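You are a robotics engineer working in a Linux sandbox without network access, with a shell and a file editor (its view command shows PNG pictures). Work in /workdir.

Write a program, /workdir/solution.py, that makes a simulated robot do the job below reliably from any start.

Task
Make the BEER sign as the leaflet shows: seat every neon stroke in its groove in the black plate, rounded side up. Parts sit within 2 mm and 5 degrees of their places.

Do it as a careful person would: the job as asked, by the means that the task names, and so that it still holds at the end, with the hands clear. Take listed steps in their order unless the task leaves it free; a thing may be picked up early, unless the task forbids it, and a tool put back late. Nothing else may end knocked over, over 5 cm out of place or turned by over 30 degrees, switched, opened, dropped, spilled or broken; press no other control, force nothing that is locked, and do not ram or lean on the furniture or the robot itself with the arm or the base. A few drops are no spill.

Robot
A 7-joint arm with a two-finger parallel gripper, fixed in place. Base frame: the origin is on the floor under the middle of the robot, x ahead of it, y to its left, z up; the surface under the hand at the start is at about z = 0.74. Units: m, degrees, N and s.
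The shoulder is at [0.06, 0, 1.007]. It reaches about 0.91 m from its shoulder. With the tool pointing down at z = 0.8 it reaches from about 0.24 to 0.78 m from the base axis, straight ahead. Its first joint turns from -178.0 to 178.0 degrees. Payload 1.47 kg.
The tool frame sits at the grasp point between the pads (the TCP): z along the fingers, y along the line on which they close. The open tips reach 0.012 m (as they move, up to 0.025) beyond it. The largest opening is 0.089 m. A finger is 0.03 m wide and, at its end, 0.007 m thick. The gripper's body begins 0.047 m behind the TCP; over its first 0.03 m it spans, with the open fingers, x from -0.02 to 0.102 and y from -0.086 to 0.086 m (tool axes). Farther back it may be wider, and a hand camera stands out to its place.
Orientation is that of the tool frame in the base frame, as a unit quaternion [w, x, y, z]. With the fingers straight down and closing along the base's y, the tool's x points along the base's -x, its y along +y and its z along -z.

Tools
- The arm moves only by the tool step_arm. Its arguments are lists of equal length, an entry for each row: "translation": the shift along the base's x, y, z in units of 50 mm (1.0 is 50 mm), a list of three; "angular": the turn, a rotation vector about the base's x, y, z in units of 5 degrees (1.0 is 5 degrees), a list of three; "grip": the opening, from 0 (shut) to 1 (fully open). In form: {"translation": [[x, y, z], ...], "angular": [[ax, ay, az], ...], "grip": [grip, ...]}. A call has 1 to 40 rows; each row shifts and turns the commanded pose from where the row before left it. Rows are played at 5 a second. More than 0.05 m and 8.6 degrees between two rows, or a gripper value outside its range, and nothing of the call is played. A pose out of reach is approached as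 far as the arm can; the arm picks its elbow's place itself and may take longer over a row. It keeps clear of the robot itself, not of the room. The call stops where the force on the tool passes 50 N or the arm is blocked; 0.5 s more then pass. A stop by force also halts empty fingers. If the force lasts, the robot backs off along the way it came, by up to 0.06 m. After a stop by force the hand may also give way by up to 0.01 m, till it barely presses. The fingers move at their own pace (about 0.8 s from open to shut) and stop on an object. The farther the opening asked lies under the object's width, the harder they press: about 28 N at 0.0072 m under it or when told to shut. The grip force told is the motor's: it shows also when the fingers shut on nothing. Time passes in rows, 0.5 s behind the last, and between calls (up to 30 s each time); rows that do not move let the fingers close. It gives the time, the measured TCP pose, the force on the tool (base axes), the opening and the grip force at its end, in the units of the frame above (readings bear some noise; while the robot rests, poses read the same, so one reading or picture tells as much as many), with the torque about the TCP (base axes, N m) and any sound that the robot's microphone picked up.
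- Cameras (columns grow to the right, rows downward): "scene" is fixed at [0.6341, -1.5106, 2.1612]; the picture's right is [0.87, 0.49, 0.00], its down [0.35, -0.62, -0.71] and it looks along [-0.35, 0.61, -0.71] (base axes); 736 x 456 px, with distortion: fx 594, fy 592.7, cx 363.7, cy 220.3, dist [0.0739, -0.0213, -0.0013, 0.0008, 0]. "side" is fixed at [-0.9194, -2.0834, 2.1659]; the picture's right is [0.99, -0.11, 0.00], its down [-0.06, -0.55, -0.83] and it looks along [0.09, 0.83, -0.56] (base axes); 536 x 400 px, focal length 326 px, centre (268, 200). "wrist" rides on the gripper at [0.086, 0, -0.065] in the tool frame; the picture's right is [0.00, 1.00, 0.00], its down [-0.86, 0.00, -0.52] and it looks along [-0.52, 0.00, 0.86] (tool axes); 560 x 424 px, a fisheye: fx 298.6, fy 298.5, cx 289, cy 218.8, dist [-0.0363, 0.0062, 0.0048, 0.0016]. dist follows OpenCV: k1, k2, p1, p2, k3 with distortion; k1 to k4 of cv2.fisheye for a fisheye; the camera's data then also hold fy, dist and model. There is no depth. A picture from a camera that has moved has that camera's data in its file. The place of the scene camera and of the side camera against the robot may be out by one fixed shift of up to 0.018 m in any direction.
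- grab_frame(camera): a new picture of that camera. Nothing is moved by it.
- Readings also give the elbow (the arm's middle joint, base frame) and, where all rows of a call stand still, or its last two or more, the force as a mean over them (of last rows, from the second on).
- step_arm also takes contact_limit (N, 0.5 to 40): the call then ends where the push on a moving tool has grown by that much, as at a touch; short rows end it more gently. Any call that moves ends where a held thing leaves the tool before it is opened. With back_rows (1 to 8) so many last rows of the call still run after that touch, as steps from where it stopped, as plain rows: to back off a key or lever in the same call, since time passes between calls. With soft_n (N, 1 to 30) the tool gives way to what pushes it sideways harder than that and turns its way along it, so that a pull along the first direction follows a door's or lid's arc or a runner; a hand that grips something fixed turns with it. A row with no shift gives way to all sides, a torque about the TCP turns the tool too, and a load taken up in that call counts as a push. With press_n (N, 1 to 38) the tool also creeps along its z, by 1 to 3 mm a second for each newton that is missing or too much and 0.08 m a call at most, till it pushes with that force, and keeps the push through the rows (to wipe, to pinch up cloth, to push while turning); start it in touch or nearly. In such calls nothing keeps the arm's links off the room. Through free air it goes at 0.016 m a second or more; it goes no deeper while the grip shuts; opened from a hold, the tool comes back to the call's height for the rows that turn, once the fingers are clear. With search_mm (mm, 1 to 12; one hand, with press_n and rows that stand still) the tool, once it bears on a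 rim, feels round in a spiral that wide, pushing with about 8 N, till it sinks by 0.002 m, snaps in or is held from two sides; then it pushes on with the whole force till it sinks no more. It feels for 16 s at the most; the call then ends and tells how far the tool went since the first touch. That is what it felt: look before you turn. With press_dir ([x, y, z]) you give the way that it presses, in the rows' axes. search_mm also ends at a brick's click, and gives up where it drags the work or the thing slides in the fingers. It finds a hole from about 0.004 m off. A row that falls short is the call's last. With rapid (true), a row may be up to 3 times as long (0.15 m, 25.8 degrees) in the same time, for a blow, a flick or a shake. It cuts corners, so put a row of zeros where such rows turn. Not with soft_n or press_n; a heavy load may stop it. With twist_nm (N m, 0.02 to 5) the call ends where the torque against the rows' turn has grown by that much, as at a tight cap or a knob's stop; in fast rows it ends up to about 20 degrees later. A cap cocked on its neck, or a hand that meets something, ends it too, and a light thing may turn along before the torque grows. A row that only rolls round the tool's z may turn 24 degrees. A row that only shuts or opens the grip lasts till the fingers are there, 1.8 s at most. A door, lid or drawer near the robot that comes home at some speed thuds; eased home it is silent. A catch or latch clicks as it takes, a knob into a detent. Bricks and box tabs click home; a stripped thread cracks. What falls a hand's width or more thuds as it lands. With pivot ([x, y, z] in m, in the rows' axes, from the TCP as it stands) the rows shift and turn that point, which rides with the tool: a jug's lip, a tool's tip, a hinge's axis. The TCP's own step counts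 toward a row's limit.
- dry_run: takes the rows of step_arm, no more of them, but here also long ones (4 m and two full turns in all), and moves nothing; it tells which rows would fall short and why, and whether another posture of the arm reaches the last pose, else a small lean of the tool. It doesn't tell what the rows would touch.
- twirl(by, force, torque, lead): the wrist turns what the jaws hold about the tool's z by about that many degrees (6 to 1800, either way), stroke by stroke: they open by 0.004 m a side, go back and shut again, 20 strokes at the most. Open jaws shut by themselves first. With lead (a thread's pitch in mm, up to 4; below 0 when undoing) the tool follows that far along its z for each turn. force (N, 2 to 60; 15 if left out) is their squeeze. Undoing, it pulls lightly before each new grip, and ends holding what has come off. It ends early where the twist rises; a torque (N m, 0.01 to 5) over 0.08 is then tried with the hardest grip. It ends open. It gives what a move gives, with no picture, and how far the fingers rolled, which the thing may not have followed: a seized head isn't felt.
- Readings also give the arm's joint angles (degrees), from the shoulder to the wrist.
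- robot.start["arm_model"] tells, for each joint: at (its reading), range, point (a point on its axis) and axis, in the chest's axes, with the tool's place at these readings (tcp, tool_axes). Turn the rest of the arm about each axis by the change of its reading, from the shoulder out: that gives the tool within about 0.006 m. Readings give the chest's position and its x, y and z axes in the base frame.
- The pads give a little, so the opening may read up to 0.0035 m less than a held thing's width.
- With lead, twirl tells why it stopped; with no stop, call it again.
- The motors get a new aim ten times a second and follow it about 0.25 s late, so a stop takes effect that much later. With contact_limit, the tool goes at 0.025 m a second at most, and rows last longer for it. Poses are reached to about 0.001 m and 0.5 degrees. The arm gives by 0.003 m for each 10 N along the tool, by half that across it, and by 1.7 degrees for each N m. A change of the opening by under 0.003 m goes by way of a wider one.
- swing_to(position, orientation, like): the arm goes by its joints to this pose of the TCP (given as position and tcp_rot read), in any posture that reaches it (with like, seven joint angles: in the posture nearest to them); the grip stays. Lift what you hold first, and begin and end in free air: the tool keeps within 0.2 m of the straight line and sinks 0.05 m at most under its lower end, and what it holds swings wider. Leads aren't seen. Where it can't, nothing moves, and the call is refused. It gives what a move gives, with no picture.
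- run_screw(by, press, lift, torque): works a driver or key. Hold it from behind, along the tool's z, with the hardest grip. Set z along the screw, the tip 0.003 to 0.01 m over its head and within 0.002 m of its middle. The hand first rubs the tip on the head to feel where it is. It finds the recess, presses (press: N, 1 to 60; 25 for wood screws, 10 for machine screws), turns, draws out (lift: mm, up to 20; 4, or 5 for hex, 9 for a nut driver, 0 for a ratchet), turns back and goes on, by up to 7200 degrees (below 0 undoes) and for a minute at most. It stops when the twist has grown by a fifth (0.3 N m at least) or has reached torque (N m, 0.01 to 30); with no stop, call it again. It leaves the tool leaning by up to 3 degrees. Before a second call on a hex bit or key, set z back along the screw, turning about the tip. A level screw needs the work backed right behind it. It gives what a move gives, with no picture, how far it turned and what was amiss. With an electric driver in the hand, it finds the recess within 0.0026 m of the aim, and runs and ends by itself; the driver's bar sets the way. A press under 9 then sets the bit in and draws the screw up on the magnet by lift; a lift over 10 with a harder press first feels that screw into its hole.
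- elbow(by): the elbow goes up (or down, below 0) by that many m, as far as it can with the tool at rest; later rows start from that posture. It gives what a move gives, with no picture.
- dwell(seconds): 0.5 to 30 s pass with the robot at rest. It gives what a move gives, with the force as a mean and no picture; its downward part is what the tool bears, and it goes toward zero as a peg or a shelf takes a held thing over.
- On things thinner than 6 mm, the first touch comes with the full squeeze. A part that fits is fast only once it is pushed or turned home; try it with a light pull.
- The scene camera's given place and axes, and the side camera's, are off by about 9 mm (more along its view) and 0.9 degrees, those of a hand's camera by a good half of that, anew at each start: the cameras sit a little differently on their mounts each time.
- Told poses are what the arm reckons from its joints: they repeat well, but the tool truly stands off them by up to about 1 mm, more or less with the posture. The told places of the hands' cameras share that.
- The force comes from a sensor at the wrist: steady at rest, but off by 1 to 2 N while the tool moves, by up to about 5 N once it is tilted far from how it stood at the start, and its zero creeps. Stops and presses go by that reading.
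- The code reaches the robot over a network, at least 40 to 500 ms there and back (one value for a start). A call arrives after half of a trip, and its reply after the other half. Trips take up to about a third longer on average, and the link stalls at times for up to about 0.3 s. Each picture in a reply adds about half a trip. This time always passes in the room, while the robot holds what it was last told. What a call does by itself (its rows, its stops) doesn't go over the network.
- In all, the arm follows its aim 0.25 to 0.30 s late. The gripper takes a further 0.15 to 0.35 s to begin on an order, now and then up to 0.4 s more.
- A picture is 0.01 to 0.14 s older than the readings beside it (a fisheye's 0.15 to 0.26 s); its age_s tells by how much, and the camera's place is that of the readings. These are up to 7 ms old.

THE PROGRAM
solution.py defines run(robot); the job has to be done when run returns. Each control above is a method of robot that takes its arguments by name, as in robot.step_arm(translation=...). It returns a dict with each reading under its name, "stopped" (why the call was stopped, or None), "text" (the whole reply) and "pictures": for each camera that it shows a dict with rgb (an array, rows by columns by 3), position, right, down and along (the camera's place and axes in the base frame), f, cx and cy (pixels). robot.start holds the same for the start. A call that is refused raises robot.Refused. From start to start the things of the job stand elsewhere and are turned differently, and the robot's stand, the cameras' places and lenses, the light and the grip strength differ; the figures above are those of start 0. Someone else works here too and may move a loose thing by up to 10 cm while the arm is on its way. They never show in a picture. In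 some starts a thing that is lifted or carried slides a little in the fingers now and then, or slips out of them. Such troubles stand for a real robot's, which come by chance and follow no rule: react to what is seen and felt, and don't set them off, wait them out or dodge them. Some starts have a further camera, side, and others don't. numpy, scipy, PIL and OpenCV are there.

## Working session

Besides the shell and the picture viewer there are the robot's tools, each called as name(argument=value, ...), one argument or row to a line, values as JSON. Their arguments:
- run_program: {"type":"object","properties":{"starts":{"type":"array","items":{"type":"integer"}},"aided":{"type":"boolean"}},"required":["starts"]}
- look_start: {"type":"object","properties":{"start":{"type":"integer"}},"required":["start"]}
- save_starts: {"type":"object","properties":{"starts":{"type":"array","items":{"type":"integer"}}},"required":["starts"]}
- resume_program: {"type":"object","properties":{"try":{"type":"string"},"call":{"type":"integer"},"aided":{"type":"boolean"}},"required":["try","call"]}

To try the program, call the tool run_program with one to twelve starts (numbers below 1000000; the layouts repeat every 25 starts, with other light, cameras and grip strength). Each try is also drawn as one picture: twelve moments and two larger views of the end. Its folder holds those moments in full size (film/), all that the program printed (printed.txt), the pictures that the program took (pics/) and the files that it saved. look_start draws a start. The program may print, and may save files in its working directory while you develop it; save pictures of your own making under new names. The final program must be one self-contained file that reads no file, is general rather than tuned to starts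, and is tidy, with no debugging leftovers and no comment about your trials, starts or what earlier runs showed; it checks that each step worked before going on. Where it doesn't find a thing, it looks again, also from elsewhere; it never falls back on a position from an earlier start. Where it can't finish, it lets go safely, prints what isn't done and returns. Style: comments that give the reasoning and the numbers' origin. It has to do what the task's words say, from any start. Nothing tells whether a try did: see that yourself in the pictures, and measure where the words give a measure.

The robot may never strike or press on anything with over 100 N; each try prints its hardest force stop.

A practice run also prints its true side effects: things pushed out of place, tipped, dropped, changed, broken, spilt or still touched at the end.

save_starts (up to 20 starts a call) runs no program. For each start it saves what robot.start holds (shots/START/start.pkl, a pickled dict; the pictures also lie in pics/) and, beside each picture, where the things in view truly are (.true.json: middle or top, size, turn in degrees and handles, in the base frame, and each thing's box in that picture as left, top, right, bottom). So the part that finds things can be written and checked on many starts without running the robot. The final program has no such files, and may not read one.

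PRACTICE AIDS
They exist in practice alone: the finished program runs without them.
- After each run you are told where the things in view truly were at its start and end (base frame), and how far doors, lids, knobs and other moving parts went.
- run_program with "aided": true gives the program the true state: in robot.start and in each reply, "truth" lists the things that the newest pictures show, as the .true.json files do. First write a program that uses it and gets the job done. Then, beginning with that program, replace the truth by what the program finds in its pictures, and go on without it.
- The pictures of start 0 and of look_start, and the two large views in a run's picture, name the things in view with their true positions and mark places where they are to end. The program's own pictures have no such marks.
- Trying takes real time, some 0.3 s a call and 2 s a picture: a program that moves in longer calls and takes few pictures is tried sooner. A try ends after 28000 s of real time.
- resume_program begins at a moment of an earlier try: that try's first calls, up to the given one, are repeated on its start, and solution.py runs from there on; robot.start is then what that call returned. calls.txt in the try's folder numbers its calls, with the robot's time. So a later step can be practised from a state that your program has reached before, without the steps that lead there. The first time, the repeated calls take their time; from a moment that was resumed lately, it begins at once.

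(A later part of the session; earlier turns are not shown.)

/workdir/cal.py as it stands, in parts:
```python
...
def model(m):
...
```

View /workdir/v/a.png

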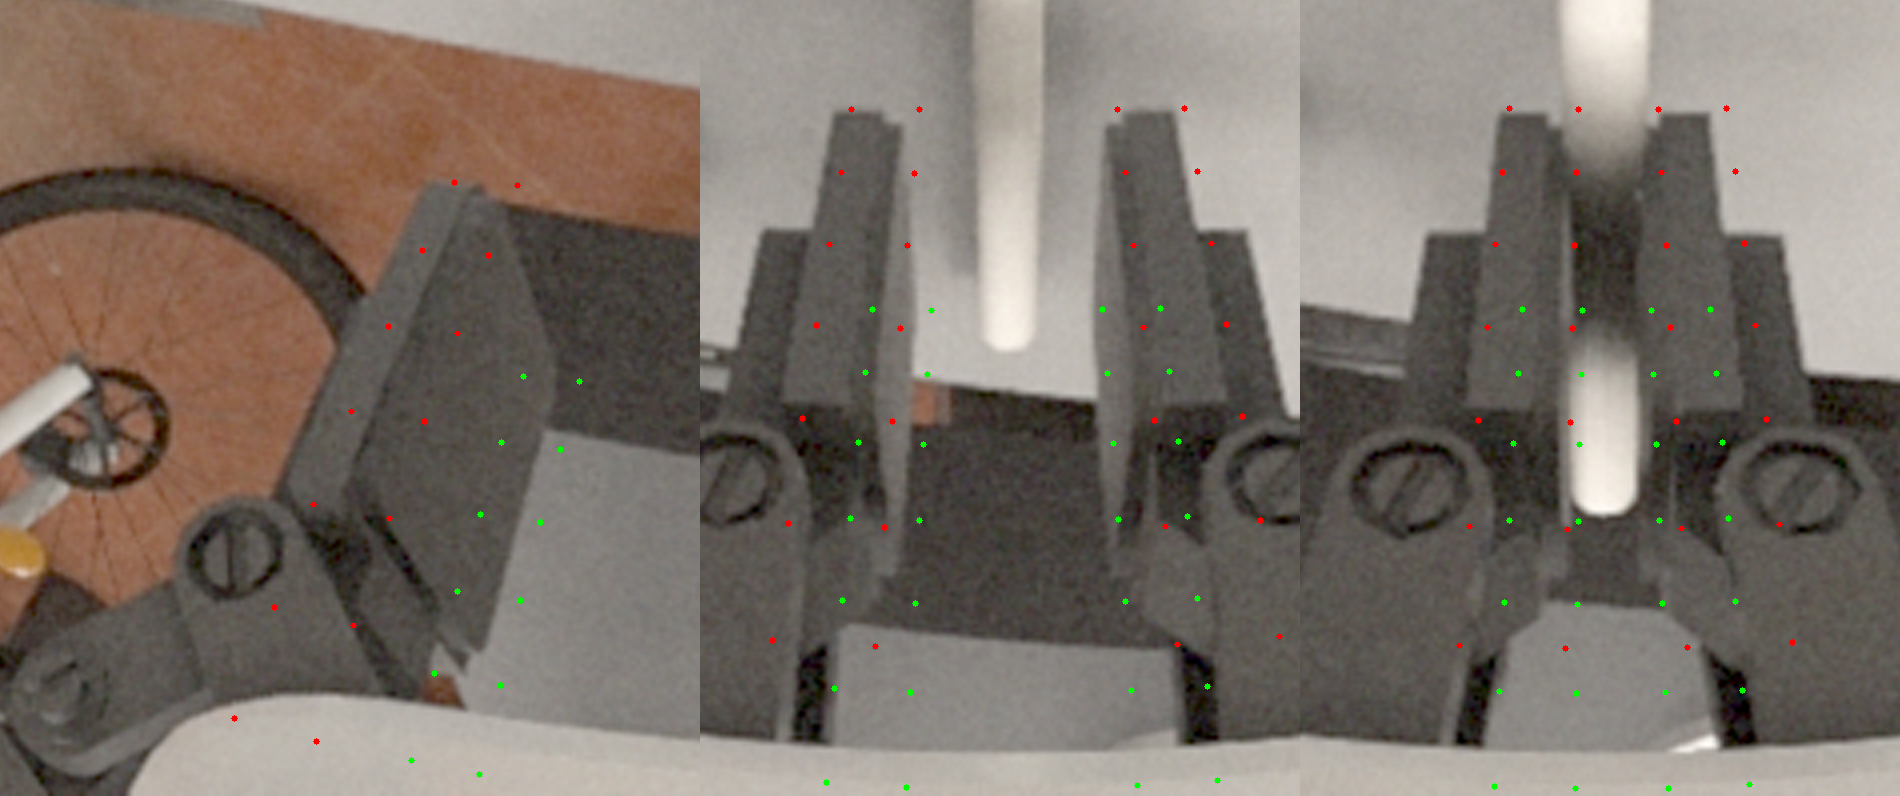

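```bash
cd /workdir; mkdir -p src; cat > src/a_geom.py <<'EOF'
import cv2
import numpy as np
from scipy.spatial import cKDTree
from scipy.spatial.transform import Rotation

inv = np.linalg.inv
norm = np.linalg.norm


# ---------------------------------------------------------------------------
# Poses
# ---------------------------------------------------------------------------

def pose(x=0.0, y=0.0, z=0.0, rx=0.0, ry=0.0, rz=0.0):
    """A 4 x 4 pose from a shift and a rotation vector."""
    T = np.eye(4)
    T[:3, :3] = cv2.Rodrigues(np.radians([rx, ry, rz]))[0]
    T[:3, 3] = x, y, z
    return T


def moved(T, points):
    return np.asarray(points) @ T[:3, :3].T + T[:3, 3]


def raised(T, by):
    return pose(z=by) @ T


def rotvec(T):
    return Rotation.from_matrix(T[:3, :3]).as_rotvec(degrees=True)


def bearing(v):
    return np.degrees(np.arctan2(v[1], v[0]))


def heading(angle):
    return np.array([np.cos(np.radians(angle)), np.sin(np.radians(angle)), 0.0])


def wrap(angle):
    return (angle + 180.0) % 360.0 - 180.0


def unit(v):
    return v / np.maximum(norm(v, axis=-1, keepdims=True), 1e-9)


UP = np.array([0.0, 0.0, 1.0])
FINGERS_DOWN = pose(rx=180)
HALF_TURN = pose(rz=180)


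# ---------------------------------------------------------------------------
# The kit: sizes as measured on the strokes and the plate
# ---------------------------------------------------------------------------

WIDTH, HEIGHT = 8.0, 16.0       # cross-section of the neon strip
PLATE_TOP = 12.0                # over the table: 2 of mat and 10 of plate
GROOVE_DEPTH = 5.0
WALL_SEEN = 4.5                 # the dark band that a groove's wall shows

# Cross-section (sideways, up): a foot with a 1 mm lead-in, flat flanks, a round top.
PROFILE = np.array([(3.0, 0.0), (4.0, 1.0), (4.0, 4.5), (4.0, 8.0)]
                   + [(4 * np.cos(a), 12 + 4 * np.sin(a)) for a in np.linspace(0, np.pi, 11)]
                   + [(-4.0, 8.0), (-4.0, 4.5), (-4.0, 1.0), (-3.0, 0.0), (-1.0, 0.0), (1.0, 0.0)])


class Shape:
    """One kind of stroke: PROFILE swept along a centre line in the plane z = 0."""

    def __init__(self, name, colour, length, curve=None):
        self.name, self.colour, self.length = name, colour, length
        self.straight = curve is None
        self.curve = curve or (lambda s: np.c_[s, 0 * s, 0 * s])
        self.line = self.stations(0.5)[0]
        self.middle = self.line.mean(0)
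        self.tree = cKDTree(self.line[:, :2])

    def stations(self, step):
        """Points of the centre line from end to end, their tangents and left normals."""
        s = np.linspace(-0.5, 0.5, int(self.length / step) + 2) * self.length
        along = unit(self.curve(s + 0.01) - self.curve(s - 0.01))
        return self.curve(s), along, np.cross(UP, along)

    def skin(self, step):
        """Surface points, one ring of PROFILE for each station."""
        centre, _, left = self.stations(step)
        return centre[:, None] + left[:, None] * PROFILE[:, :1] + UP * PROFILE[:, 1:]

    def contains(self, points):
        side, index = self.tree.query(points[..., :2], distance_upper_bound=WIDTH)
        z = points[..., 2]
        return ((np.hypot(side, np.maximum(z - 12, 0)) < 3.7) & (z > 0.5)
                & (index > 0) & (index < len(self.line) - 1))


BOW_RADIUS, BOW_LEG, ARC_RADIUS = 17.5, 19.0, 128.0


def bow_curve(s):
    """A U about the centre of its bend, open towards -x."""
    a = np.clip(s / BOW_RADIUS, -np.pi / 2, np.pi / 2)
    return np.c_[BOW_RADIUS * np.cos(a) - abs(s - a * BOW_RADIUS), BOW_RADIUS * np.sin(a), 0 * s]


def arc_curve(s):
    """An arc through the origin that bulges towards +y."""
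    return ARC_RADIUS * np.c_[np.sin(s / ARC_RADIUS), np.cos(s / ARC_RADIUS) - 1, 0 * s]


UPRIGHT = Shape("upright", "white", 90.0)
BOW = Shape("bow", "white", np.pi * BOW_RADIUS + 2 * BOW_LEG, bow_curve)
LEG = Shape("leg", "white", 50.0)
BAR = Shape("bar", "white", 38.5)
LINE = Shape("line", "blue", 280.0)
ARC = Shape("arc", "orange", 219.0, arc_curve)
SHAPES = (UPRIGHT, BOW, LEG, BAR, LINE, ARC)


class Groove:
    """Where a stroke belongs. Plate frame: on its top face, x along the word, y up the letters."""

    def __init__(self, name, shape, x, y, turn):
        self.name, self.shape = name, shape
        self.seat = pose(x, y, -GROOVE_DEPTH, rz=turn)


# In the order of the leaflet's steps 2 to 6.
GROOVES = (
    [Groove(f"upright of the {letter}", UPRIGHT, x, 0, 90)
     for letter, x in (("B", -134), ("first E", -60), ("second E", 14), ("R", 88))]
    + [Groove("upper bow of the B", BOW, -107.5, 23.5, 0),
       Groove("lower bow of the B", BOW, -107.5, -23.5, 0),
       Groove("bow of the R", BOW, 114.5, 23.5, 0),
       Groove("leg of the R", LEG, 119, -25, -56)]
    + [Groove(f"{row} bar of the {letter}", BAR, x, y, 0)
       for letter, x in (("first E", -33.25), ("second E", 40.75))
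       for row, y in (("top", 41), ("middle", 0), ("bottom", -41))]
    + [Groove("upper blue line", LINE, 0, 69, 0), Groove("lower blue line", LINE, 0, -69, 0),
       Groove("upper orange arc", ARC, 0, ARC_RADIUS, 0),
       Groove("lower orange arc", ARC, 0, -ARC_RADIUS, 180)])


def plate_distance(points):
    """How far points lie outside the plate: a 320 x 170 board across a disc of radius 143."""
    x, y = abs(points[..., 0]), abs(points[..., 1])
    return np.minimum(np.maximum(x - 160, y - 85), np.hypot(x, y) - 143)


def plate_rims():
    """Points on the plate's outline and on the grooves' rims, and the way each wall faces."""
    points, faces = [], []
    for side in (-1, 1):
        rim = [((160, y, 0), (1, 0, 0)) for y in range(-65, 66, 5)]
        rim += [((k * x, 85, 0), (0, 1, 0)) for x in range(122, 143, 5) for k in (-1, 1)]
        rim += [(143 * heading(a), heading(a)) for a in np.linspace(40, 140, 40)]
        points.append(side * np.array([r[0] for r in rim]))
        faces.append(side * np.array([r[1] for r in rim]))
    outline = sum(map(len, points))
    for groove in GROOVES:
        centre, along, left = groove.shape.stations(4.0)
        inner, across = slice(1, -1), np.array([[-2.0], [0.0], [2.0]])
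        # A groove leaves 0.3 beside its stroke and 0.6 at each end.
        rim = [centre[inner] + 4.3 * left[inner], centre[inner] - 4.3 * left[inner],
               centre[0] - 0.6 * along[0] + across * left[0],
               centre[-1] + 0.6 * along[-1] + across * left[-1]]
        face = [-left[inner], left[inner], [along[0]] * 3, [-along[-1]] * 3]
        points.append(moved(raised(groove.seat, GROOVE_DEPTH), np.vstack(rim)))
        faces.append(np.vstack(face) @ groove.seat[:3, :3].T)
    points = np.vstack(points)
    return points, np.vstack(faces), np.arange(len(points)) < outline


RIMS, RIM_FACES, RIM_IS_OUTLINE = plate_rims()


EOF
cat > src/b_arm.py <<'EOF'
# ---------------------------------------------------------------------------
# The arm
# ---------------------------------------------------------------------------

SHOULDER = np.array([60.0, 0.0, 1007.0])
FULL_OPENING = 88.7
NOMINAL_CAMERA = np.array([86.0, 0.0, -65.0])


def tip_depth(opening):
    """How far the tips reach beyond the TCP: they ride on 55 mm links, 12 open and 25 at most."""
    return np.sqrt(55.0 ** 2 - (opening / 2 - 8.9) ** 2) - 30.1


def split(tool):
    """A tool pose as the bearing of its x axis and a lean (a level rotation vector) after that."""
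    axis = np.cross(-UP, tool[:3, 2])
    lean = unit(axis) * np.degrees(np.arctan2(norm(axis), -tool[2, 2]))
    return bearing((pose(0, 0, 0, *-lean) @ tool)[:3, 0]), lean


def twist(tool):
    """About what the last joint reads at this pose: 0 with the camera on the far side."""
    return wrap(bearing(tool[:3, 3] - SHOULDER) - split(tool)[0])


def spare_reach(tool):
    """By how much the pose lies inside the arm's reach.

    From the arm model: the sixth joint is 247 behind the TCP and 76 off the tool's axis,
    and the two long links add up to 649. Folded up, the hand stays 180 from the shoulder.
    """
    wrist = tool[:3, 3] - 247 * tool[:3, 2] - SHOULDER
    along = wrist @ tool[:3, 2]
    across = np.sqrt(max(wrist @ wrist - along ** 2, 0.0))
    return min(649 - np.hypot(along, across - 76), norm(wrist[:2]) - 170)


class Arm:
    """Moves the tool to poses in the base frame and keeps the last readings."""

    def __init__(self, robot):
        self.robot = robot
        self.read(robot.start)
        self.aim = self.tool.copy()     # the commanded pose, from which rows count
        self.grip = self.opening

    def read(self, reply):
        self.reply = reply
        self.tool = pose(*1000 * np.array(reply["position"]))
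        self.tool[:3, :3] = Rotation.from_quat(np.roll(reply["tcp_rot"], -1)).as_matrix()
        self.opening = 1000 * reply["grip_width"]
        self.force = np.array(reply.get("mean force", reply["ft_force"]))

    def path(self, goal, step=40.0, start=None):
        """Poses on the straight way to goal, turning so that the last joint stays in range."""
        if start is None:
            start, joint = self.aim, self.reply["joint angles"][6]
            twist0 = joint + wrap(twist(start) - joint)
        else:
            twist0 = twist(start)
        (_, lean0), (_, lean1) = split(start), split(goal)
        p0, p1 = start[:3, 3] - SHOULDER, goal[:3, 3] - SHOULDER
        yaw0, yaw1 = bearing(p0) - twist0, bearing(p1) - twist(goal)
        turn = np.hypot(yaw1 - yaw0, norm(lean1 - lean0))
        count = int(max(norm(p1 - p0) / step, turn / 6.5)) + 1
        nearest = min(norm(p0[:2]), norm(p1[:2]), 260.0)    # bend round the robot's own base
        poses = []
        for f in np.arange(1, count + 1) / count:
            p = p0 + f * (p1 - p0)
            p[:2] *= max(1.0, nearest / norm(p[:2]))
            poses.append(pose(*(SHOULDER + p), *(lean0 + f * (lean1 - lean0)))
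                         @ pose(rz=yaw0 + f * (yaw1 - yaw0)) @ FINGERS_DOWN)
        return poses

    def play(self, poses, **options):
        """Send poses as rows. False if the arm stopped or fell short on the way."""
        rows = []
        for before, after in zip([self.aim] + poses, poses):
            shift, turn = after[:3, 3] - before[:3, 3], rotvec(after @ inv(before))
            parts = int(max(norm(shift) / 48, norm(turn) / 8.3)) + 1    # the limits of one row
            rows += [((shift / parts / 50).tolist(), (turn / parts / 5).tolist())] * parts
        for first in range(0, len(rows), 40):
            shifts, turns = zip(*rows[first:first + 40])
            grip = [float(np.clip(self.grip / FULL_OPENING, 0, 1))] * len(shifts)
            self.read(self.robot.step_arm(translation=list(shifts), angular=list(turns),
                                          grip=grip, **options))
            if self.reply["stopped"] or "out of reach" in self.reply["text"]:
                self.aim = self.tool.copy()
                return False
        self.aim = poses[-1].copy()
        return True

    def move(self, *goals, grip=None, step=40.0, rest=0, **options):
        """Through free air to each goal in turn, then rest for so many rows."""
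        if grip is not None:
            self.grip = grip
        poses = self.path(goals[0], step)
        for goal in goals[1:]:
            poses += self.path(goal, step, poses[-1])
        arrived = self.play(poses + poses[-1:] * rest, **options)
        # Half of a miss is taken for a lasting offset, the rest for the joints' friction.
        miss = np.r_[self.tool[:3, 3] - self.aim[:3, 3], rotvec(self.tool @ inv(self.aim))] / 2
        self.aim[:3, :3] = pose(*miss)[:3, :3] @ self.aim[:3, :3]
        self.aim[:3, 3] += miss[:3]
        return arrived

    def set_grip(self, opening):
        self.grip = opening
        self.play([self.aim])

    def unwind(self, goal):
        """To a pose high in free air, ending with the elbow straight above the arm."""
        way = bearing(goal[:3, 3] - SHOULDER)
        try:
            self.read(self.robot.swing_to(
                position=(goal[:3, 3] / 1000).tolist(),
                orientation=np.roll(Rotation.from_matrix(goal[:3, :3]).as_quat(), 1).tolist(),
                like=[float(way), 0, 0, 120, 0, 60, float(twist(goal))]))
            self.aim = self.tool.copy()
        except self.robot.Refused:
            self.move(goal)


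EOF
cat > src/c_view.py <<'EOF'
# ---------------------------------------------------------------------------
# Seeing: the wrist camera, and fitting known outlines to its pictures
# ---------------------------------------------------------------------------

class Camera:
    """The wrist camera, with the corrections to its told place and lens."""

    def __init__(self, arm):
        self.arm = arm
        self.mount = np.eye(4)      # the true camera in the frame of the told one
        self.lens = np.zeros(4)     # added to f, cx, cy and 100 k1
        self.tools = []             # the tool in the told camera's frame, picture by picture

    def look(self):
        view = View(self, self.arm.robot.grab_frame(camera="wrist")["pictures"]["wrist"])
        # The told camera is rigid on the tool and has a digit more than the tool's reading.
        self.tools.append(inv(view.told) @ self.arm.tool)
        tool = np.median(self.tools, axis=0)
        tool[:3, :3] = Rotation.from_matrix(np.mean(self.tools, axis=0)[:3, :3]).as_matrix()
        view.tool = view.told @ tool
        return view


def box(xs, ys, zs):
    return np.array([(x, y, z) for x in xs for y in ys for z in zs], float)


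class View:
    """One picture of the wrist camera."""

    def __init__(self, camera, picture):
        self.camera, self.picture = camera, picture
        self.tool, self.opening = camera.arm.tool, camera.arm.opening
        self.told = pose(*1000 * np.array(picture["position"]))
        axes = np.array([picture["right"], picture["down"], picture["along"]]).T
        self.told[:3, :3] = Rotation.from_matrix(axes).as_matrix()
        self.rgb = cv2.GaussianBlur(np.asarray(picture["rgb"], np.float32), (0, 0), 0.6)
        self.signals = {}
        self.clear = self.unobstructed()

    @property
    def eye(self):
        return self.told @ self.camera.mount

    def pixels(self, local, lens=None):
        """Points in the camera's frame as pixels, by OpenCV's fisheye model."""
        p = self.picture
        df, dx, dy, dk = self.camera.lens if lens is None else lens
        radius = np.hypot(local[..., 0], local[..., 1]) + 1e-9
        angle = np.arctan2(radius, local[..., 2])
        k, a2 = p["dist"], angle ** 2
        scale = angle * (1 + a2 * (k[0] + dk / 100 + a2 * (k[1] + a2 * (k[2] + a2 * k[3])))) / radius
        return np.stack([p["cx"] + dx + (p["f"] + df) * scale * local[..., 0],
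                         p["cy"] + dy + (p["fy"] + df) * scale * local[..., 1]], -1)

    def project(self, points):
        return self.pixels(moved(inv(self.eye), points))

    def paint(self, mask, solids, value):
        """Fill the outline of each convex set of points."""
        for corners in np.rint(self.project(solids).clip(-3000, 3000)).astype(np.int32):
            cv2.fillConvexPoly(mask, cv2.convexHull(corners), value)

    def unobstructed(self):
        """The pixels inside the lens's circle that the hand does not cover."""
        rows, columns = self.rgb.shape[:2]
        mask = np.zeros((rows, columns), np.uint8)
        cv2.circle(mask, (int(self.picture["cx"]), int(self.picture["cy"])), 298, 1, -1)
        cv2.rectangle(mask, (0, 0), (columns - 1, rows - 1), 0, 2)
        half, tip = self.opening / 2, tip_depth(self.opening)
        solids = [box((-38, 40), (-60, 60), (-62, -58))]
        for s in (-1, 1):
            # A finger: its tip, the thicker part from 19 above that, and the links.
            solids += [box((-16, 16), (s * (half - 0.5), s * (half + 9)), (tip, tip - 45)),
                       box((-16, 16), (s * half, s * (half + 14)), (tip - 18, tip - 45)),
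                       np.r_[box((-18, 18), (s * half, s * (half + 22)), (tip - 39,)),
                             box((-18, 18), (s * 3, s * (half + 45)), (-60,))],
                       box((-12, 12), (s * 20, s * (half / 2 + 68)), (-32, -62))]
        self.paint(mask, moved(self.tool, np.array(solids)), 0)
        return mask

    def without(self, strokes):
        """The clear pixels, less those that these (shape, pose) pairs cover."""
        mask = self.clear.copy()
        for shape, place in strokes:
            rings = moved(place, shape.skin(8.0))
            self.paint(mask, np.concatenate([rings[:-1], rings[1:]], 1), 0)
        return cv2.erode(mask, np.ones((5, 5), np.uint8))

    def signal(self, name):
        """An image in which things of this colour stand out; ratios, so shadows matter little."""
        if name not in self.signals:
            r, g, b = np.moveaxis(np.log(self.rgb + 25), 2, 0)
            self.signals[name] = 100 * {"white": (r + g + b) / 3, "green": g - r,
                                        "blue": b - r, "orange": r - b}[name]
        return self.signals[name]


def sample(image, pixels, how=cv2.INTER_LINEAR):
    pixels = np.atleast_3d(pixels.T).T.astype(np.float32) if pixels.ndim < 3 else pixels.astype(np.float32)
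    return cv2.remap(image, pixels[..., 0], pixels[..., 1], how)


def grid(frame, half_x, half_y, cell):
    """Points that cover a rectangle in the frame's x-y plane, rows along y."""
    x, y = np.meshgrid(np.arange(-half_x, half_x + 1e-6, cell), np.arange(-half_y, half_y + 1e-6, cell))
    return moved(frame, np.stack([x, y, 0 * x], -1))


def outline_edges(eye):
    """The plate's outline where no side wall shows: there the mat begins right behind it.

    Edges are (points, tangents, a direction across, sign of the signal's step that way).
    """
    use = RIM_IS_OUTLINE & (((eye - RIMS) * RIM_FACES).sum(1) < 0)
    return RIMS[use], np.cross(RIM_FACES[use], UP), RIM_FACES[use], np.ones(use.sum())


def plate_edges(eye):
    """The rims and the feet of the walls. Walls are darker than the top and the grooves' floors."""
    sight = eye - RIMS
    facing = (sight * RIM_FACES).sum(1)
    tangents = np.cross(RIM_FACES, UP)
    # A wall's width in pixels; the two edges of a thinner one than 3 run together.
    band = 300 * WALL_SEEN * facing / norm(sight, axis=1) / norm(np.cross(sight, tangents), axis=1)
    rim = (band < -1) | ((band > 3) & ~RIM_IS_OUTLINE)
    foot = (band > 3) & (facing < 1.2 * eye[2]) & ~RIM_IS_OUTLINE
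    return (np.r_[RIMS[rim], RIMS[foot] - WALL_SEEN * UP], np.r_[tangents[rim], tangents[foot]],
            np.r_[RIM_FACES[rim], RIM_FACES[foot]], np.r_[-1.0 * (band[rim] > 0), np.ones(foot.sum())])


class Matches:
    """For each edge point of a model, the steepest step in the picture within reach pixels of it."""

    def __init__(self, view, place, model, signal, mask, reach, least=4.0):
        local = inv(view.eye) @ place
        points, tangents, across, sign = model(inv(local)[:3, 3])
        at = view.pixels(moved(local, points))
        seen = sample(mask, at[None], cv2.INTER_NEAREST)[0] > 0 if len(at) else np.zeros(0, bool)
        self.view, self.points, at = view, points[seen], at[seen]
        along = unit(view.pixels(moved(local, self.points + 0.1 * tangents[seen])) - at)
        self.normal = np.c_[-along[:, 1], along[:, 0]]
        side = view.pixels(moved(local, self.points + 0.1 * across[seen])) - at
        self.normal *= np.where((side * self.normal).sum(1) < 0, -1, 1)[:, None]
        self.found, self.weight = at, np.zeros(len(at))
        if not len(at):
            return
        offsets = np.arange(-reach - 1, reach + 1.01, 0.5)
        line = at[:, None] + self.normal[:, None] * offsets[:, None]
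        profile = np.mean([sample(view.signal(signal), line + k * along[:, None], cv2.INTER_CUBIC)
                           for k in (-1.5, -0.5, 0.5, 1.5)], axis=0)
        slope, offsets = profile[:, 2:] - profile[:, :-2], offsets[1:-1]
        slope = np.where(sign[seen, None] == 0, abs(slope), slope * sign[seen, None])
        slope *= sample(mask, line[:, 1:-1], cv2.INTER_NEAREST)
        best = slope.argmax(1)
        inside = best.clip(1, len(offsets) - 2)
        before, peak, after = (slope[np.arange(len(at)), inside + k] for k in (-1, 0, 1))
        shift = offsets[inside] + 0.25 * (before - after) / np.minimum(before - 2 * peak + after, -1e-6)
        good = (best == inside) & (peak > least)
        self.found = at + self.normal * np.where(good, shift, 0)[:, None]
        self.weight = np.where(good, np.minimum(peak / (2.5 * least), 1), 0)

    def misses(self, local, lens=None):
        return ((self.view.pixels(moved(local, self.points), lens) - self.found) * self.normal).sum(1)

    def agree(self, place, within=1.0):
        return (self.weight > 0) & (abs(self.misses(inv(self.view.eye) @ place)) < within)


def adjust(misses, x, spread, scale):
    """A robust Gauss-Newton step on x, which is expected within spread of zero."""
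    base = misses(x)
    slopes = np.stack([(misses(x + d) - base) / 1e-3 for d in 1e-3 * np.eye(len(x))], 1)
    prior, step = np.asarray(spread, float) ** -2, np.zeros(len(x))
    for _ in range(5):
        weight = 1 / (1 + ((base + slopes @ step) / scale) ** 2)
        step = -np.linalg.solve(slopes.T @ (slopes * weight[:, None]) + np.diag(prior),
                                slopes.T @ (weight * base) + prior * x)
    return x + step


class Fit:
    """The pose near guess at which a model's edges lie on those of the picture.

    spread tells how far the pose may be off, in its own axes. support is the share of
    the edge points in view that the picture bears out.
    """

    def __init__(self, view, guess, model, signal, mask, spread, reaches, least=4.0):
        x, base = np.zeros(6), inv(view.eye) @ guess
        for reach in reaches:
            m = Matches(view, guess @ pose(*x), model, signal, mask, reach, least)
            x = adjust(lambda v: m.weight * m.misses(base @ pose(*v)), x, spread, 0.3 * reach)
        self.pose, self.change, self.points = guess @ pose(*x), x, m.points
        self.agree = m.agree(self.pose)
        self.support = self.agree.sum() / max(len(self.agree), 20)


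def green_pixels(view):
    r, g, b = np.moveaxis(cv2.blur(view.rgb, (3, 3)) + 8, 2, 0)
    return ((g > 1.2 * r) & (g > 0.95 * b)).astype(np.float32)


def spot_plate(view, top):
    """A rough pose of the plate, as the hole that it makes in the green of the mat, or None."""
    cell = 5.0
    points = grid(pose(400, 100, top), 700, 900, cell)
    at = view.project(points)
    green = sample(green_pixels(view) * view.clear, at)
    best = (0.0, None)
    for turn in range(0, 180, 3):
        distance = plate_distance(grid(pose(rz=-turn), 200, 200, cell))
        pattern = ((distance > 0) & (distance < 20)) - 2.0 * (distance < 0)
        score = cv2.filter2D(green, -1, pattern / (pattern > 0).sum(), borderType=cv2.BORDER_CONSTANT)
        if score.max() > best[0]:
            best = (score.max(), pose(*points.reshape(-1, 3)[score.argmax()], rz=turn))
    return best[1] if best[0] > 0.2 else None


def camera_over(point, height, way, lean):
    """The tool pose that puts the camera over a point; at a lean of 31 it looks straight down."""
    tool = pose(rz=way) @ pose(ry=-lean) @ FINGERS_DOWN
    tool[:3, 3] = point + height * UP - tool[:3, :3] @ NOMINAL_CAMERA
    return tool


def calibrate(camera, views, plate):
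    """Fit the camera's mount and lens and the plate's pose to pictures from several sides."""
    # The mount is told to within some 5 mm and half a degree; the plate lies level.
    spread = np.r_[6, 6, 6, 1, 1, 1, 20, 20, 4, 0.1, 0.1, 5, 1, 1, 1, 0.2]

    def refine(x, plate, model, signal, reaches):
        for reach in reaches:
            camera.mount, camera.lens = pose(*x[:6]), x[12:]
            found = [Matches(v, plate @ pose(*x[6:12]), model, signal, v.without([]), reach) for v in views]
            x = adjust(lambda v: np.concatenate([
                m.weight * m.misses(inv(m.view.told @ pose(*v[:6])) @ plate @ pose(*v[6:12]), v[12:])
                for m in found]), x, spread, 0.3 * reach)
        camera.mount, camera.lens = pose(*x[:6]), x[12:]
        return np.concatenate([m.agree(plate @ pose(*x[6:12])) for m in found]).mean(), x, plate

    _, x, _ = refine(np.zeros(16), plate, outline_edges, "green", (30, 20, 10, 5, 3))
    plate, x[6:12] = plate @ pose(*x[6:12]), 0
    # The outline is the same after half a turn; the letters are not.
    _, x, plate = max((refine(x, p, plate_edges, "white", (3,)) for p in (plate, plate @ HALF_TURN)),
                      key=lambda result: result[0])
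    support, x, plate = refine(x, plate, plate_edges, "white", (2.5, 2, 1.5))
    return plate @ pose(*x[6:12]), support


EOF
cat > src/dev.py <<'EOF'


# ---- development recorder ----
import pickle as _pk, traceback as _tb
_run = run
class _Rec:
    def __init__(s, r):
        s.r = r; s.Refused = r.Refused; s.start = r.start; s.log = [('start', {}, s.slim(r.start))]
    def slim(s, x):
        x = dict(x); x['pictures'] = {c: {**p, 'rgb': cv2.imencode('.png', p['rgb'])[1]} for c, p in x.get('pictures', {}).items() if c == 'wrist'}
        return x
    def __getattr__(s, n):
        def f(**k):
            try: x = getattr(s.r, n)(**k)
            except s.Refused as e:
                s.log.append((n, k, str(e))); print('REFUSED', n, e); raise
            s.log.append((n, k, s.slim(x)))
            extra = [l for l in x['text'].split('\n') if l.split(':')[0] not in ('t','position','tcp_rot','ft_force','mean force','wrist_torque','grip_width','grasp_force','joint angles','elbow',"joints allow a turn about the tool's z of",'chest position','chest axes','taken') and 'changed by as much as was asked' not in l]
            if extra: print('   [%d]' % (len(s.log) - 1), ' | '.join(extra))
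            return x
        return f
def run(robot):
    global _R
    _R = r = _Rec(robot)
    np.set_printoptions(precision=2, suppress=True, linewidth=200)
    try: _run(r)
    finally:
        _pk.dump(r.log, open('rec.pkl', 'wb')); print('\n' * 2500)
def dbg(*a):
    print('[%d]' % (len(_R.log) - 1), *[round(float(x), 2) if isinstance(x, (float, np.floating)) else x for x in a])
def six(T): return np.r_[T[:3, 3], rotvec(T)]
EOF
cat > src/x1.py <<'EOF'
def run(robot):
    arm=Arm(robot); cam=Camera(arm)
    v=View(cam,robot.start['pictures']['wrist'])
    plate=spot_plate(v,752); dbg('first',six(plate))
    way=bearing(plate[:3,3]-SHOULDER)
    arm.set_grip(18)
    arm.unwind(pose(*(SHOULDER+330*heading(way)),rz=way)@FINGERS_DOWN)
    arm.move(camera_over(plate[:3,3],300,way,25),rest=2)
    views=[cam.look()]
    plate=spot_plate(views[0],752); dbg('second',six(plate))
    c=plate[:3,3]; way=bearing(c-SHOULDER)
    for turn,out,h,lean in ((0,30,140,0),(-90,0,220,25),(-110,40,130,0),(90,0,220,25),(110,40,130,0),(60,110,190,-15)):
        arm.move(camera_over(c+out*heading(way+turn),h,way+turn,lean),rest=2); views.append(cam.look())
    plate,sup=calibrate(cam,views,plate); dbg('cal',six(plate),sup,six(cam.mount),cam.lens)
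    for x,y in ((0,170),(-300,150),(-520,0),(-300,-90),(0,-90),(300,-90),(520,0),(300,150)):
        p=moved(plate,[x,y,0]); way=bearing(p-SHOULDER)
        for back in range(0,300,10):
            T=camera_over(p-back*heading(way),310,way,25)
            if spare_reach(T)>15: break
        else:
            for back in range(0,300,10):
                T=camera_over(p+back*heading(way),310,way,10)
                if spare_reach(T)>15: break
        arm.move(T,rest=2); cam.look(); dbg(back,arm.reply['joint angles'])
EOF
cat src/a_geom.py src/b_arm.py src/c_view.py src/x1.py src/dev.py > solution.py
cat > t3.py <<'EOF'
from solution import *
import pickle,time
np.set_printoptions(precision=2,suppress=True,linewidth=200)
class R: pass
for i in range(15):
    r=R(); r.start=pickle.load(open(f'shots/{i}/start.pkl','rb')); arm=Arm(r); cam=Camera(arm); v=View(cam,r.start['pictures']['wrist']); t=time.time(); p=spot_plate(v,752); print(i,p is not None and six(p),time.time()-t)
    if i==1: print(calibrate(cam,[v],p)[1],time.time()-t)
EOF
python3 t3.py
```

```text
0 [ 460. -120.  752.    0.    0.   90.] 0.3816196918487549
1 [465. -10. 752.   0.   0.  90.] 0.41376709938049316
0.9754601226993865 0.47478556632995605
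2 [405.  25. 752.   0.   0.  90.] 0.35910749435424805
3 [455. -15. 752.   0.   0.  90.] 0.36075639724731445
4 [555. -25. 752.   0.   0.  90.] 0.3666560649871826
5 [460.  25. 752.   0.   0.  90.] 0.36891865730285645
6 [445. 340. 752.   0.   0. 135.] 0.36864233016967773
7 [405. 380. 752.   0.   0. 135.] 0.36703968048095703
8 [460.  30. 752.   0.   0.  90.] 0.3645293712615967
9 [405. 130. 752.   0.   0.  90.] 0.37102460861206055
10 [400. 305. 752.   0.   0. 135.] 0.38080930709838867
11 [445. 280. 752.   0.   0. 135.] 0.36983489990234375
12 [340. 375. 752.   0.   0. 135.] 0.37670373916625977
13 [370. 345. 752.   0.   0. 138.] 0.47593021392822266
14 [455. -75. 752.   0.   0.  90.] 0.547990083694458
```

run_program(
  starts=[1,4,6,9,12,7],
  aided=true,
)

```text
start 1: the program ran to its end; ended at 50 s after 32 calls; force stops 0; side effects: none; picture: runs/007_start1/film.png
truly, at the start (base frame, m): white neon upright middle [0.292, 0.025, 0.748], turned -81.0 degrees; white neon upright middle [0.379, 0.389, 0.748], turned -34.0 degrees; white neon upright middle [0.307, 0.264, 0.748], turned -38.0 degrees; white neon upright middle [0.627, 0.417, 0.748], turned 31.0 degrees; white neon bow middle [0.538, 0.366, 0.748], turned -30.0 degrees; white neon bow middle [0.654, 0.28, 0.748], turned -170.0 degrees; white neon bow middle [0.469, -0.349, 0.748], turned -178.0 degrees; short white neon bar middle [0.728, -0.205, 0.748], turned 114.0 degrees; short white neon bar middle [0.651, -0.299, 0.748], turned 27.0 degrees; short white neon bar middle [0.435, -0.266, 0.748], turned -157.0 degrees; short white neon bar middle [0.327, -0.261, 0.748], turned 129.0 degrees; short white neon bar middle [0.405, -0.382, 0.748], turned -49.0 degrees; short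 white neon bar middle [0.316, -0.365, 0.748], turned -66.0 degrees; white neon leg middle [0.468, -0.427, 0.748], turned -140.0 degrees; long blue neon line middle [0.519, 0.21, 0.748], turned 10.0 degrees; long blue neon line middle [0.673, -0.082, 0.748], turned -90.0 degrees
truly, at the end (base frame, m): white neon upright middle [0.379, 0.389, 0.748], turned -34.0 degrees; white neon upright middle [0.307, 0.264, 0.748], turned -38.0 degrees; white neon upright middle [0.627, 0.417, 0.748], turned 31.0 degrees; white neon bow middle [0.538, 0.366, 0.748], turned -30.0 degrees; white neon bow middle [0.654, 0.28, 0.748], turned -170.0 degrees; white neon bow middle [0.469, -0.349, 0.748], turned -178.0 degrees; short white neon bar middle [0.728, -0.205, 0.748], turned 114.0 degrees; short white neon bar middle [0.651, -0.299, 0.748], turned 27.0 degrees; short white neon bar middle [0.435, -0.266, 0.748], turned -157.0 degrees; short white neon bar middle [0.405, -0.382, 0.748], turned -49.0 degrees; short white neon bar middle [0.316, -0.365, 0.748], turned -66.0 degrees; white neon leg middle [0.468, -0.427, 0.748], turned -140.0 degrees; long blue neon line middle [0.519, 0.21, 0.748], turned 10.0 degrees; long blue neon line middle [0.673, -0.082, 0.748], turned -90.0 degrees; orange neon arc middle [0.496, 0.286, 0.748], turned -3.0 degrees; orange neon arc middle [0.599, -0.505, 0.748], turned 107.0 degrees

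start 4: the program ran to its end; ended at 62 s after 32 calls; force stops 0; side effects: none; picture: runs/007_start4/film.png
truly, at the start (base frame, m): white neon upright middle [0.446, 0.255, 0.748], turned -93.0 degrees; white neon upright middle [0.529, 0.251, 0.748], turned -79.0 degrees; white neon upright middle [0.76, 0.179, 0.748], turned -102.0 degrees; white neon upright middle [0.669, 0.285, 0.748], turned 99.0 degrees; white neon bow middle [0.681, 0.509, 0.748], turned -115.0 degrees; white neon bow middle [0.729, 0.303, 0.748], turned -166.0 degrees; white neon bow middle [0.778, -0.271, 0.748], turned -44.0 degrees; short white neon bar middle [0.591, -0.331, 0.748], turned 29.0 degrees; short white neon bar middle [0.432, -0.463, 0.748], turned -71.0 degrees; short white neon bar middle [0.419, -0.313, 0.748], turned -114.0 degrees; short white neon bar middle [0.639, -0.223, 0.748], turned 169.0 degrees; short white neon bar middle [0.579, -0.296, 0.748], turned -179.0 degrees; short white neon bar middle [0.65, -0.347, 0.748], turned -123.0 degrees; white neon leg middle [0.642, -0.542, 0.748], turned 52.0 degrees; long blue neon line middle [0.575, 0.185, 0.748], turned 0.0 degrees; long blue neon line middle [0.58, -0.252, 0.748], turned 1.0 degrees
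truly, at the end (base frame, m): white neon upright middle [0.446, 0.255, 0.748], turned -93.0 degrees; white neon upright middle [0.529, 0.251, 0.748], turned -79.0 degrees; white neon upright middle [0.76, 0.179, 0.748], turned -102.0 degrees; white neon upright middle [0.669, 0.285, 0.748], turned 99.0 degrees; white neon bow middle [0.681, 0.509, 0.748], turned -115.0 degrees; white neon bow middle [0.729, 0.303, 0.748], turned -166.0 degrees; white neon bow middle [0.778, -0.271, 0.748], turned -44.0 degrees; short white neon bar middle [0.591, -0.331, 0.748], turned 29.0 degrees; short white neon bar middle [0.432, -0.463, 0.748], turned -71.0 degrees; short white neon bar middle [0.639, -0.223, 0.748], turned 169.0 degrees; short white neon bar middle [0.579, -0.296, 0.748], turned -179.0 degrees; short white neon bar middle [0.65, -0.347, 0.748], turned -123.0 degrees; white neon leg middle [0.642, -0.542, 0.748], turned 52.0 degrees; long blue neon line middle [0.575, 0.185, 0.748], turned 0.0 degrees; long blue neon line middle [0.58, -0.252, 0.748], turned 1.0 degrees; orange neon arc middle [0.476, 0.375, 0.748], turned -177.0 degrees

start 6: the program ran to its end; ended at 58 s after 32 calls; force stops 0; side effects: none; picture: runs/007_start6/film.png
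truly, at the start (base frame, m): white neon upright middle [0.199, 0.698, 0.748], turned 149.0 degrees; white neon upright middle [0.23, 0.601, 0.748], turned -49.0 degrees; white neon upright middle [0.056, 0.669, 0.748], turned 36.0 degrees; white neon upright middle [0.335, 0.601, 0.748], turned 42.0 degrees; white neon bow middle [0.132, 0.619, 0.748], turned 46.0 degrees; white neon bow middle [0.331, 0.697, 0.748], turned -86.0 degrees; white neon bow middle [0.84, 0.228, 0.748], turned 49.0 degrees; short white neon bar middle [0.66, 0.095, 0.748], turned -129.0 degrees; short white neon bar middle [0.689, -0.126, 0.748], turned -2.0 degrees; short white neon bar middle [0.489, 0.094, 0.748], turned 173.0 degrees; short white neon bar middle [0.56, 0.0, 0.748], turned -41.0 degrees; short white neon bar middle [0.798, 0.308, 0.748], turned -23.0 degrees; short white neon bar middle [0.546, 0.068, 0.748], turned 113.0 degrees; white neon leg middle [0.757, 0.218, 0.748], turned 13.0 degrees; long blue neon line middle [0.539, 0.496, 0.748], turned -49.0 degrees; long blue neon line middle [0.629, 0.244, 0.748], turned 50.0 degrees
truly, at the end (base frame, m): white neon upright middle [0.199, 0.698, 0.748], turned 149.0 degrees; white neon upright middle [0.23, 0.601, 0.748], turned -49.0 degrees; white neon upright middle [0.056, 0.669, 0.748], turned 36.0 degrees; white neon upright middle [0.335, 0.601, 0.748], turned 42.0 degrees; white neon bow middle [0.132, 0.619, 0.748], turned 46.0 degrees; white neon bow middle [0.331, 0.697, 0.748], turned -86.0 degrees; white neon bow middle [0.84, 0.228, 0.748], turned 49.0 degrees; short white neon bar middle [0.66, 0.095, 0.748], turned -129.0 degrees; short white neon bar middle [0.689, -0.126, 0.748], turned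 -2.0 degrees; short white neon bar middle [0.489, 0.094, 0.748], turned 173.0 degrees; short white neon bar middle [0.56, 0.0, 0.748], turned -41.0 degrees; short white neon bar middle [0.798, 0.308, 0.748], turned -23.0 degrees; white neon leg middle [0.757, 0.218, 0.748], turned 13.0 degrees; long blue neon line middle [0.539, 0.496, 0.748], turned -49.0 degrees; long blue neon line middle [0.629, 0.244, 0.748], turned 50.0 degrees; orange neon arc middle [0.063, 0.512, 0.748], turned -49.0 degrees

start 9: the program ran to its end; ended at 62 s after 32 calls; force stops 0; side effects: none; picture: runs/007_start9/film.png
truly, at the start (base frame, m): white neon upright middle [0.406, 0.409, 0.748], turned -134.0 degrees; white neon upright middle [0.328, 0.466, 0.748], turned 112.0 degrees; white neon upright middle [0.427, 0.514, 0.748], turned -87.0 degrees; white neon upright middle [0.373, 0.617, 0.748], turned 177.0 degrees; white neon bow middle [0.569, 0.528, 0.748], turned 150.0 degrees; white neon bow middle [0.52, 0.396, 0.748], turned 36.0 degrees; white neon bow middle [0.256, -0.171, 0.748], turned -157.0 degrees; short white neon bar middle [0.645, -0.117, 0.748], turned 121.0 degrees; short white neon bar middle [0.72, -0.118, 0.748], turned -16.0 degrees; short white neon bar middle [0.359, -0.36, 0.748], turned 27.0 degrees; short white neon bar middle [0.223, -0.099, 0.748], turned 98.0 degrees; short white neon bar middle [0.464, -0.142, 0.748], turned -39.0 degrees; short white neon bar middle [0.518, -0.377, 0.748], turned -124.0 degrees; white neon leg middle [0.279, -0.346, 0.748], turned -125.0 degrees; long blue neon line middle [0.597, 0.099, 0.748], turned -86.0 degrees; long blue neon line middle [0.425, -0.075, 0.748], turned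 0.0 degrees
truly, at the end (base frame, m): white neon upright middle [0.406, 0.409, 0.748], turned -134.0 degrees; white neon upright middle [0.328, 0.466, 0.748], turned 112.0 degrees; white neon upright middle [0.427, 0.514, 0.748], turned -87.0 degrees; white neon upright middle [0.373, 0.617, 0.748], turned 177.0 degrees; white neon bow middle [0.569, 0.528, 0.748], turned 150.0 degrees; white neon bow middle [0.52, 0.396, 0.748], turned 36.0 degrees; white neon bow middle [0.256, -0.171, 0.748], turned -157.0 degrees; short white neon bar middle [0.645, -0.117, 0.748], turned 121.0 degrees; short white neon bar middle [0.72, -0.118, 0.748], turned -16.0 degrees; short white neon bar middle [0.359, -0.36, 0.748], turned 27.0 degrees; short white neon bar middle [0.464, -0.142, 0.748], turned -39.0 degrees; short white neon bar middle [0.518, -0.377, 0.748], turned -124.0 degrees; white neon leg middle [0.279, -0.346, 0.748], turned -125.0 degrees; long blue neon line middle [0.597, 0.099, 0.748], turned -86.0 degrees; long blue neon line middle [0.425, -0.075, 0.748], turned 0.0 degrees; orange neon arc middle [0.489, 0.601, 0.748], turned 88.0 degrees

start 12: the program ran to its end; ended at 62 s after 32 calls; force stops 0; side effects: none; picture: runs/007_start12/film.png
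truly, at the start (base frame, m): white neon upright middle [0.024, 0.426, 0.748], turned -55.0 degrees; white neon upright middle [0.098, 0.491, 0.748], turned 34.0 degrees; white neon upright middle [0.316, 0.688, 0.748], turned -28.0 degrees; white neon upright middle [0.077, 0.536, 0.748], turned -149.0 degrees; white neon bow middle [0.162, 0.648, 0.748], turned -13.0 degrees; white neon bow middle [0.103, 0.807, 0.748], turned 150.0 degrees; white neon bow middle [0.625, 0.262, 0.748], turned 68.0 degrees; short white neon bar middle [0.225, 0.259, 0.748], turned -23.0 degrees; short white neon bar middle [0.394, 0.118, 0.748], turned 48.0 degrees; short white neon bar middle [0.598, 0.162, 0.748], turned 66.0 degrees; short white neon bar middle [0.527, 0.172, 0.748], turned -48.0 degrees; short white neon bar middle [0.742, 0.006, 0.748], turned 152.0 degrees; white neon leg middle [0.699, 0.325, 0.748], turned -99.0 degrees; long blue neon line middle [0.203, 0.527, 0.748], turned 46.0 degrees; long blue neon line middle [0.518, 0.25, 0.748], turned -139.0 degrees; orange neon arc middle [-0.011, 0.698, 0.748], turned -164.0 degrees
truly, at the end (base frame, m): white neon upright middle [0.098, 0.491, 0.748], turned 34.0 degrees; white neon upright middle [0.316, 0.688, 0.748], turned -28.0 degrees; white neon upright middle [0.077, 0.536, 0.748], turned -149.0 degrees; white neon bow middle [0.162, 0.648, 0.748], turned -13.0 degrees; white neon bow middle [0.103, 0.807, 0.748], turned 150.0 degrees; white neon bow middle [0.625, 0.262, 0.748], turned 68.0 degrees; short white neon bar middle [0.225, 0.259, 0.748], turned -23.0 degrees; short white neon bar middle [0.394, 0.118, 0.748], turned 48.0 degrees; short white neon bar middle [0.654, 0.19, 0.748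], turned -73.0 degrees; short white neon bar middle [0.598, 0.162, 0.748], turned 66.0 degrees; short white neon bar middle [0.527, 0.172, 0.748], turned -48.0 degrees; short white neon bar middle [0.742, 0.006, 0.748], turned 152.0 degrees; white neon leg middle [0.699, 0.325, 0.748], turned -99.0 degrees; long blue neon line middle [0.203, 0.527, 0.748], turned 46.0 degrees; long blue neon line middle [0.518, 0.25, 0.748], turned -139.0 degrees; orange neon arc middle [-0.011, 0.698, 0.748], turned -164.0 degrees

start 7: the program ran to its end; ended at 53 s after 32 calls; force stops 0; side effects: none; picture: runs/007_start7/film.png
truly, at the start (base frame, m): white neon upright middle [0.174, 0.63, 0.748], turned -161.0 degrees; white neon upright middle [0.296, 0.673, 0.748], turned -139.0 degrees; white neon upright middle [0.221, 0.577, 0.748], turned 8.0 degrees; white neon upright middle [0.102, 0.535, 0.748], turned -36.0 degrees; white neon bow middle [0.392, 0.754, 0.748], turned 43.0 degrees; white neon bow middle [0.254, 0.783, 0.748], turned 78.0 degrees; white neon bow middle [0.734, 0.326, 0.748], turned 94.0 degrees; short white neon bar middle [0.578, 0.208, 0.748], turned 108.0 degrees; short white neon bar middle [0.554, 0.126, 0.748], turned 175.0 degrees; short white neon bar middle [0.795, 0.117, 0.748], turned 143.0 degrees; short white neon bar middle [0.743, 0.237, 0.748], turned -20.0 degrees; short white neon bar middle [0.639, 0.199, 0.748], turned 80.0 degrees; short white neon bar middle [0.682, 0.248, 0.748], turned -56.0 degrees; white neon leg middle [0.594, 0.007, 0.748], turned -20.0 degrees; long blue neon line middle [0.275, 0.53, 0.748], turned 41.0 degrees; long blue neon line middle [0.566, 0.247, 0.748],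 turned 45.0 degrees
truly, at the end (base frame, m): white neon upright middle [0.174, 0.63, 0.748], turned -161.0 degrees; white neon upright middle [0.296, 0.673, 0.748], turned -139.0 degrees; white neon upright middle [0.221, 0.577, 0.748], turned 8.0 degrees; white neon upright middle [0.102, 0.535, 0.748], turned -36.0 degrees; white neon bow middle [0.392, 0.754, 0.748], turned 43.0 degrees; white neon bow middle [0.254, 0.783, 0.748], turned 78.0 degrees; white neon bow middle [0.734, 0.326, 0.748], turned 94.0 degrees; short white neon bar middle [0.578, 0.208, 0.748], turned 108.0 degrees; short white neon bar middle [0.554, 0.126, 0.748], turned 175.0 degrees; short white neon bar middle [0.795, 0.117, 0.748], turned 143.0 degrees; short white neon bar middle [0.743, 0.237, 0.748], turned -20.0 degrees; short white neon bar middle [0.682, 0.248, 0.748], turned -56.0 degrees; white neon leg middle [0.594, 0.007, 0.748], turned -20.0 degrees; long blue neon line middle [0.275, 0.53, 0.748], turned 41.0 degrees; long blue neon line middle [0.566, 0.247, 0.748], turned 45.0 degrees; orange neon arc middle [0.045, 0.715, 0.748], turned -172.0 degrees
```

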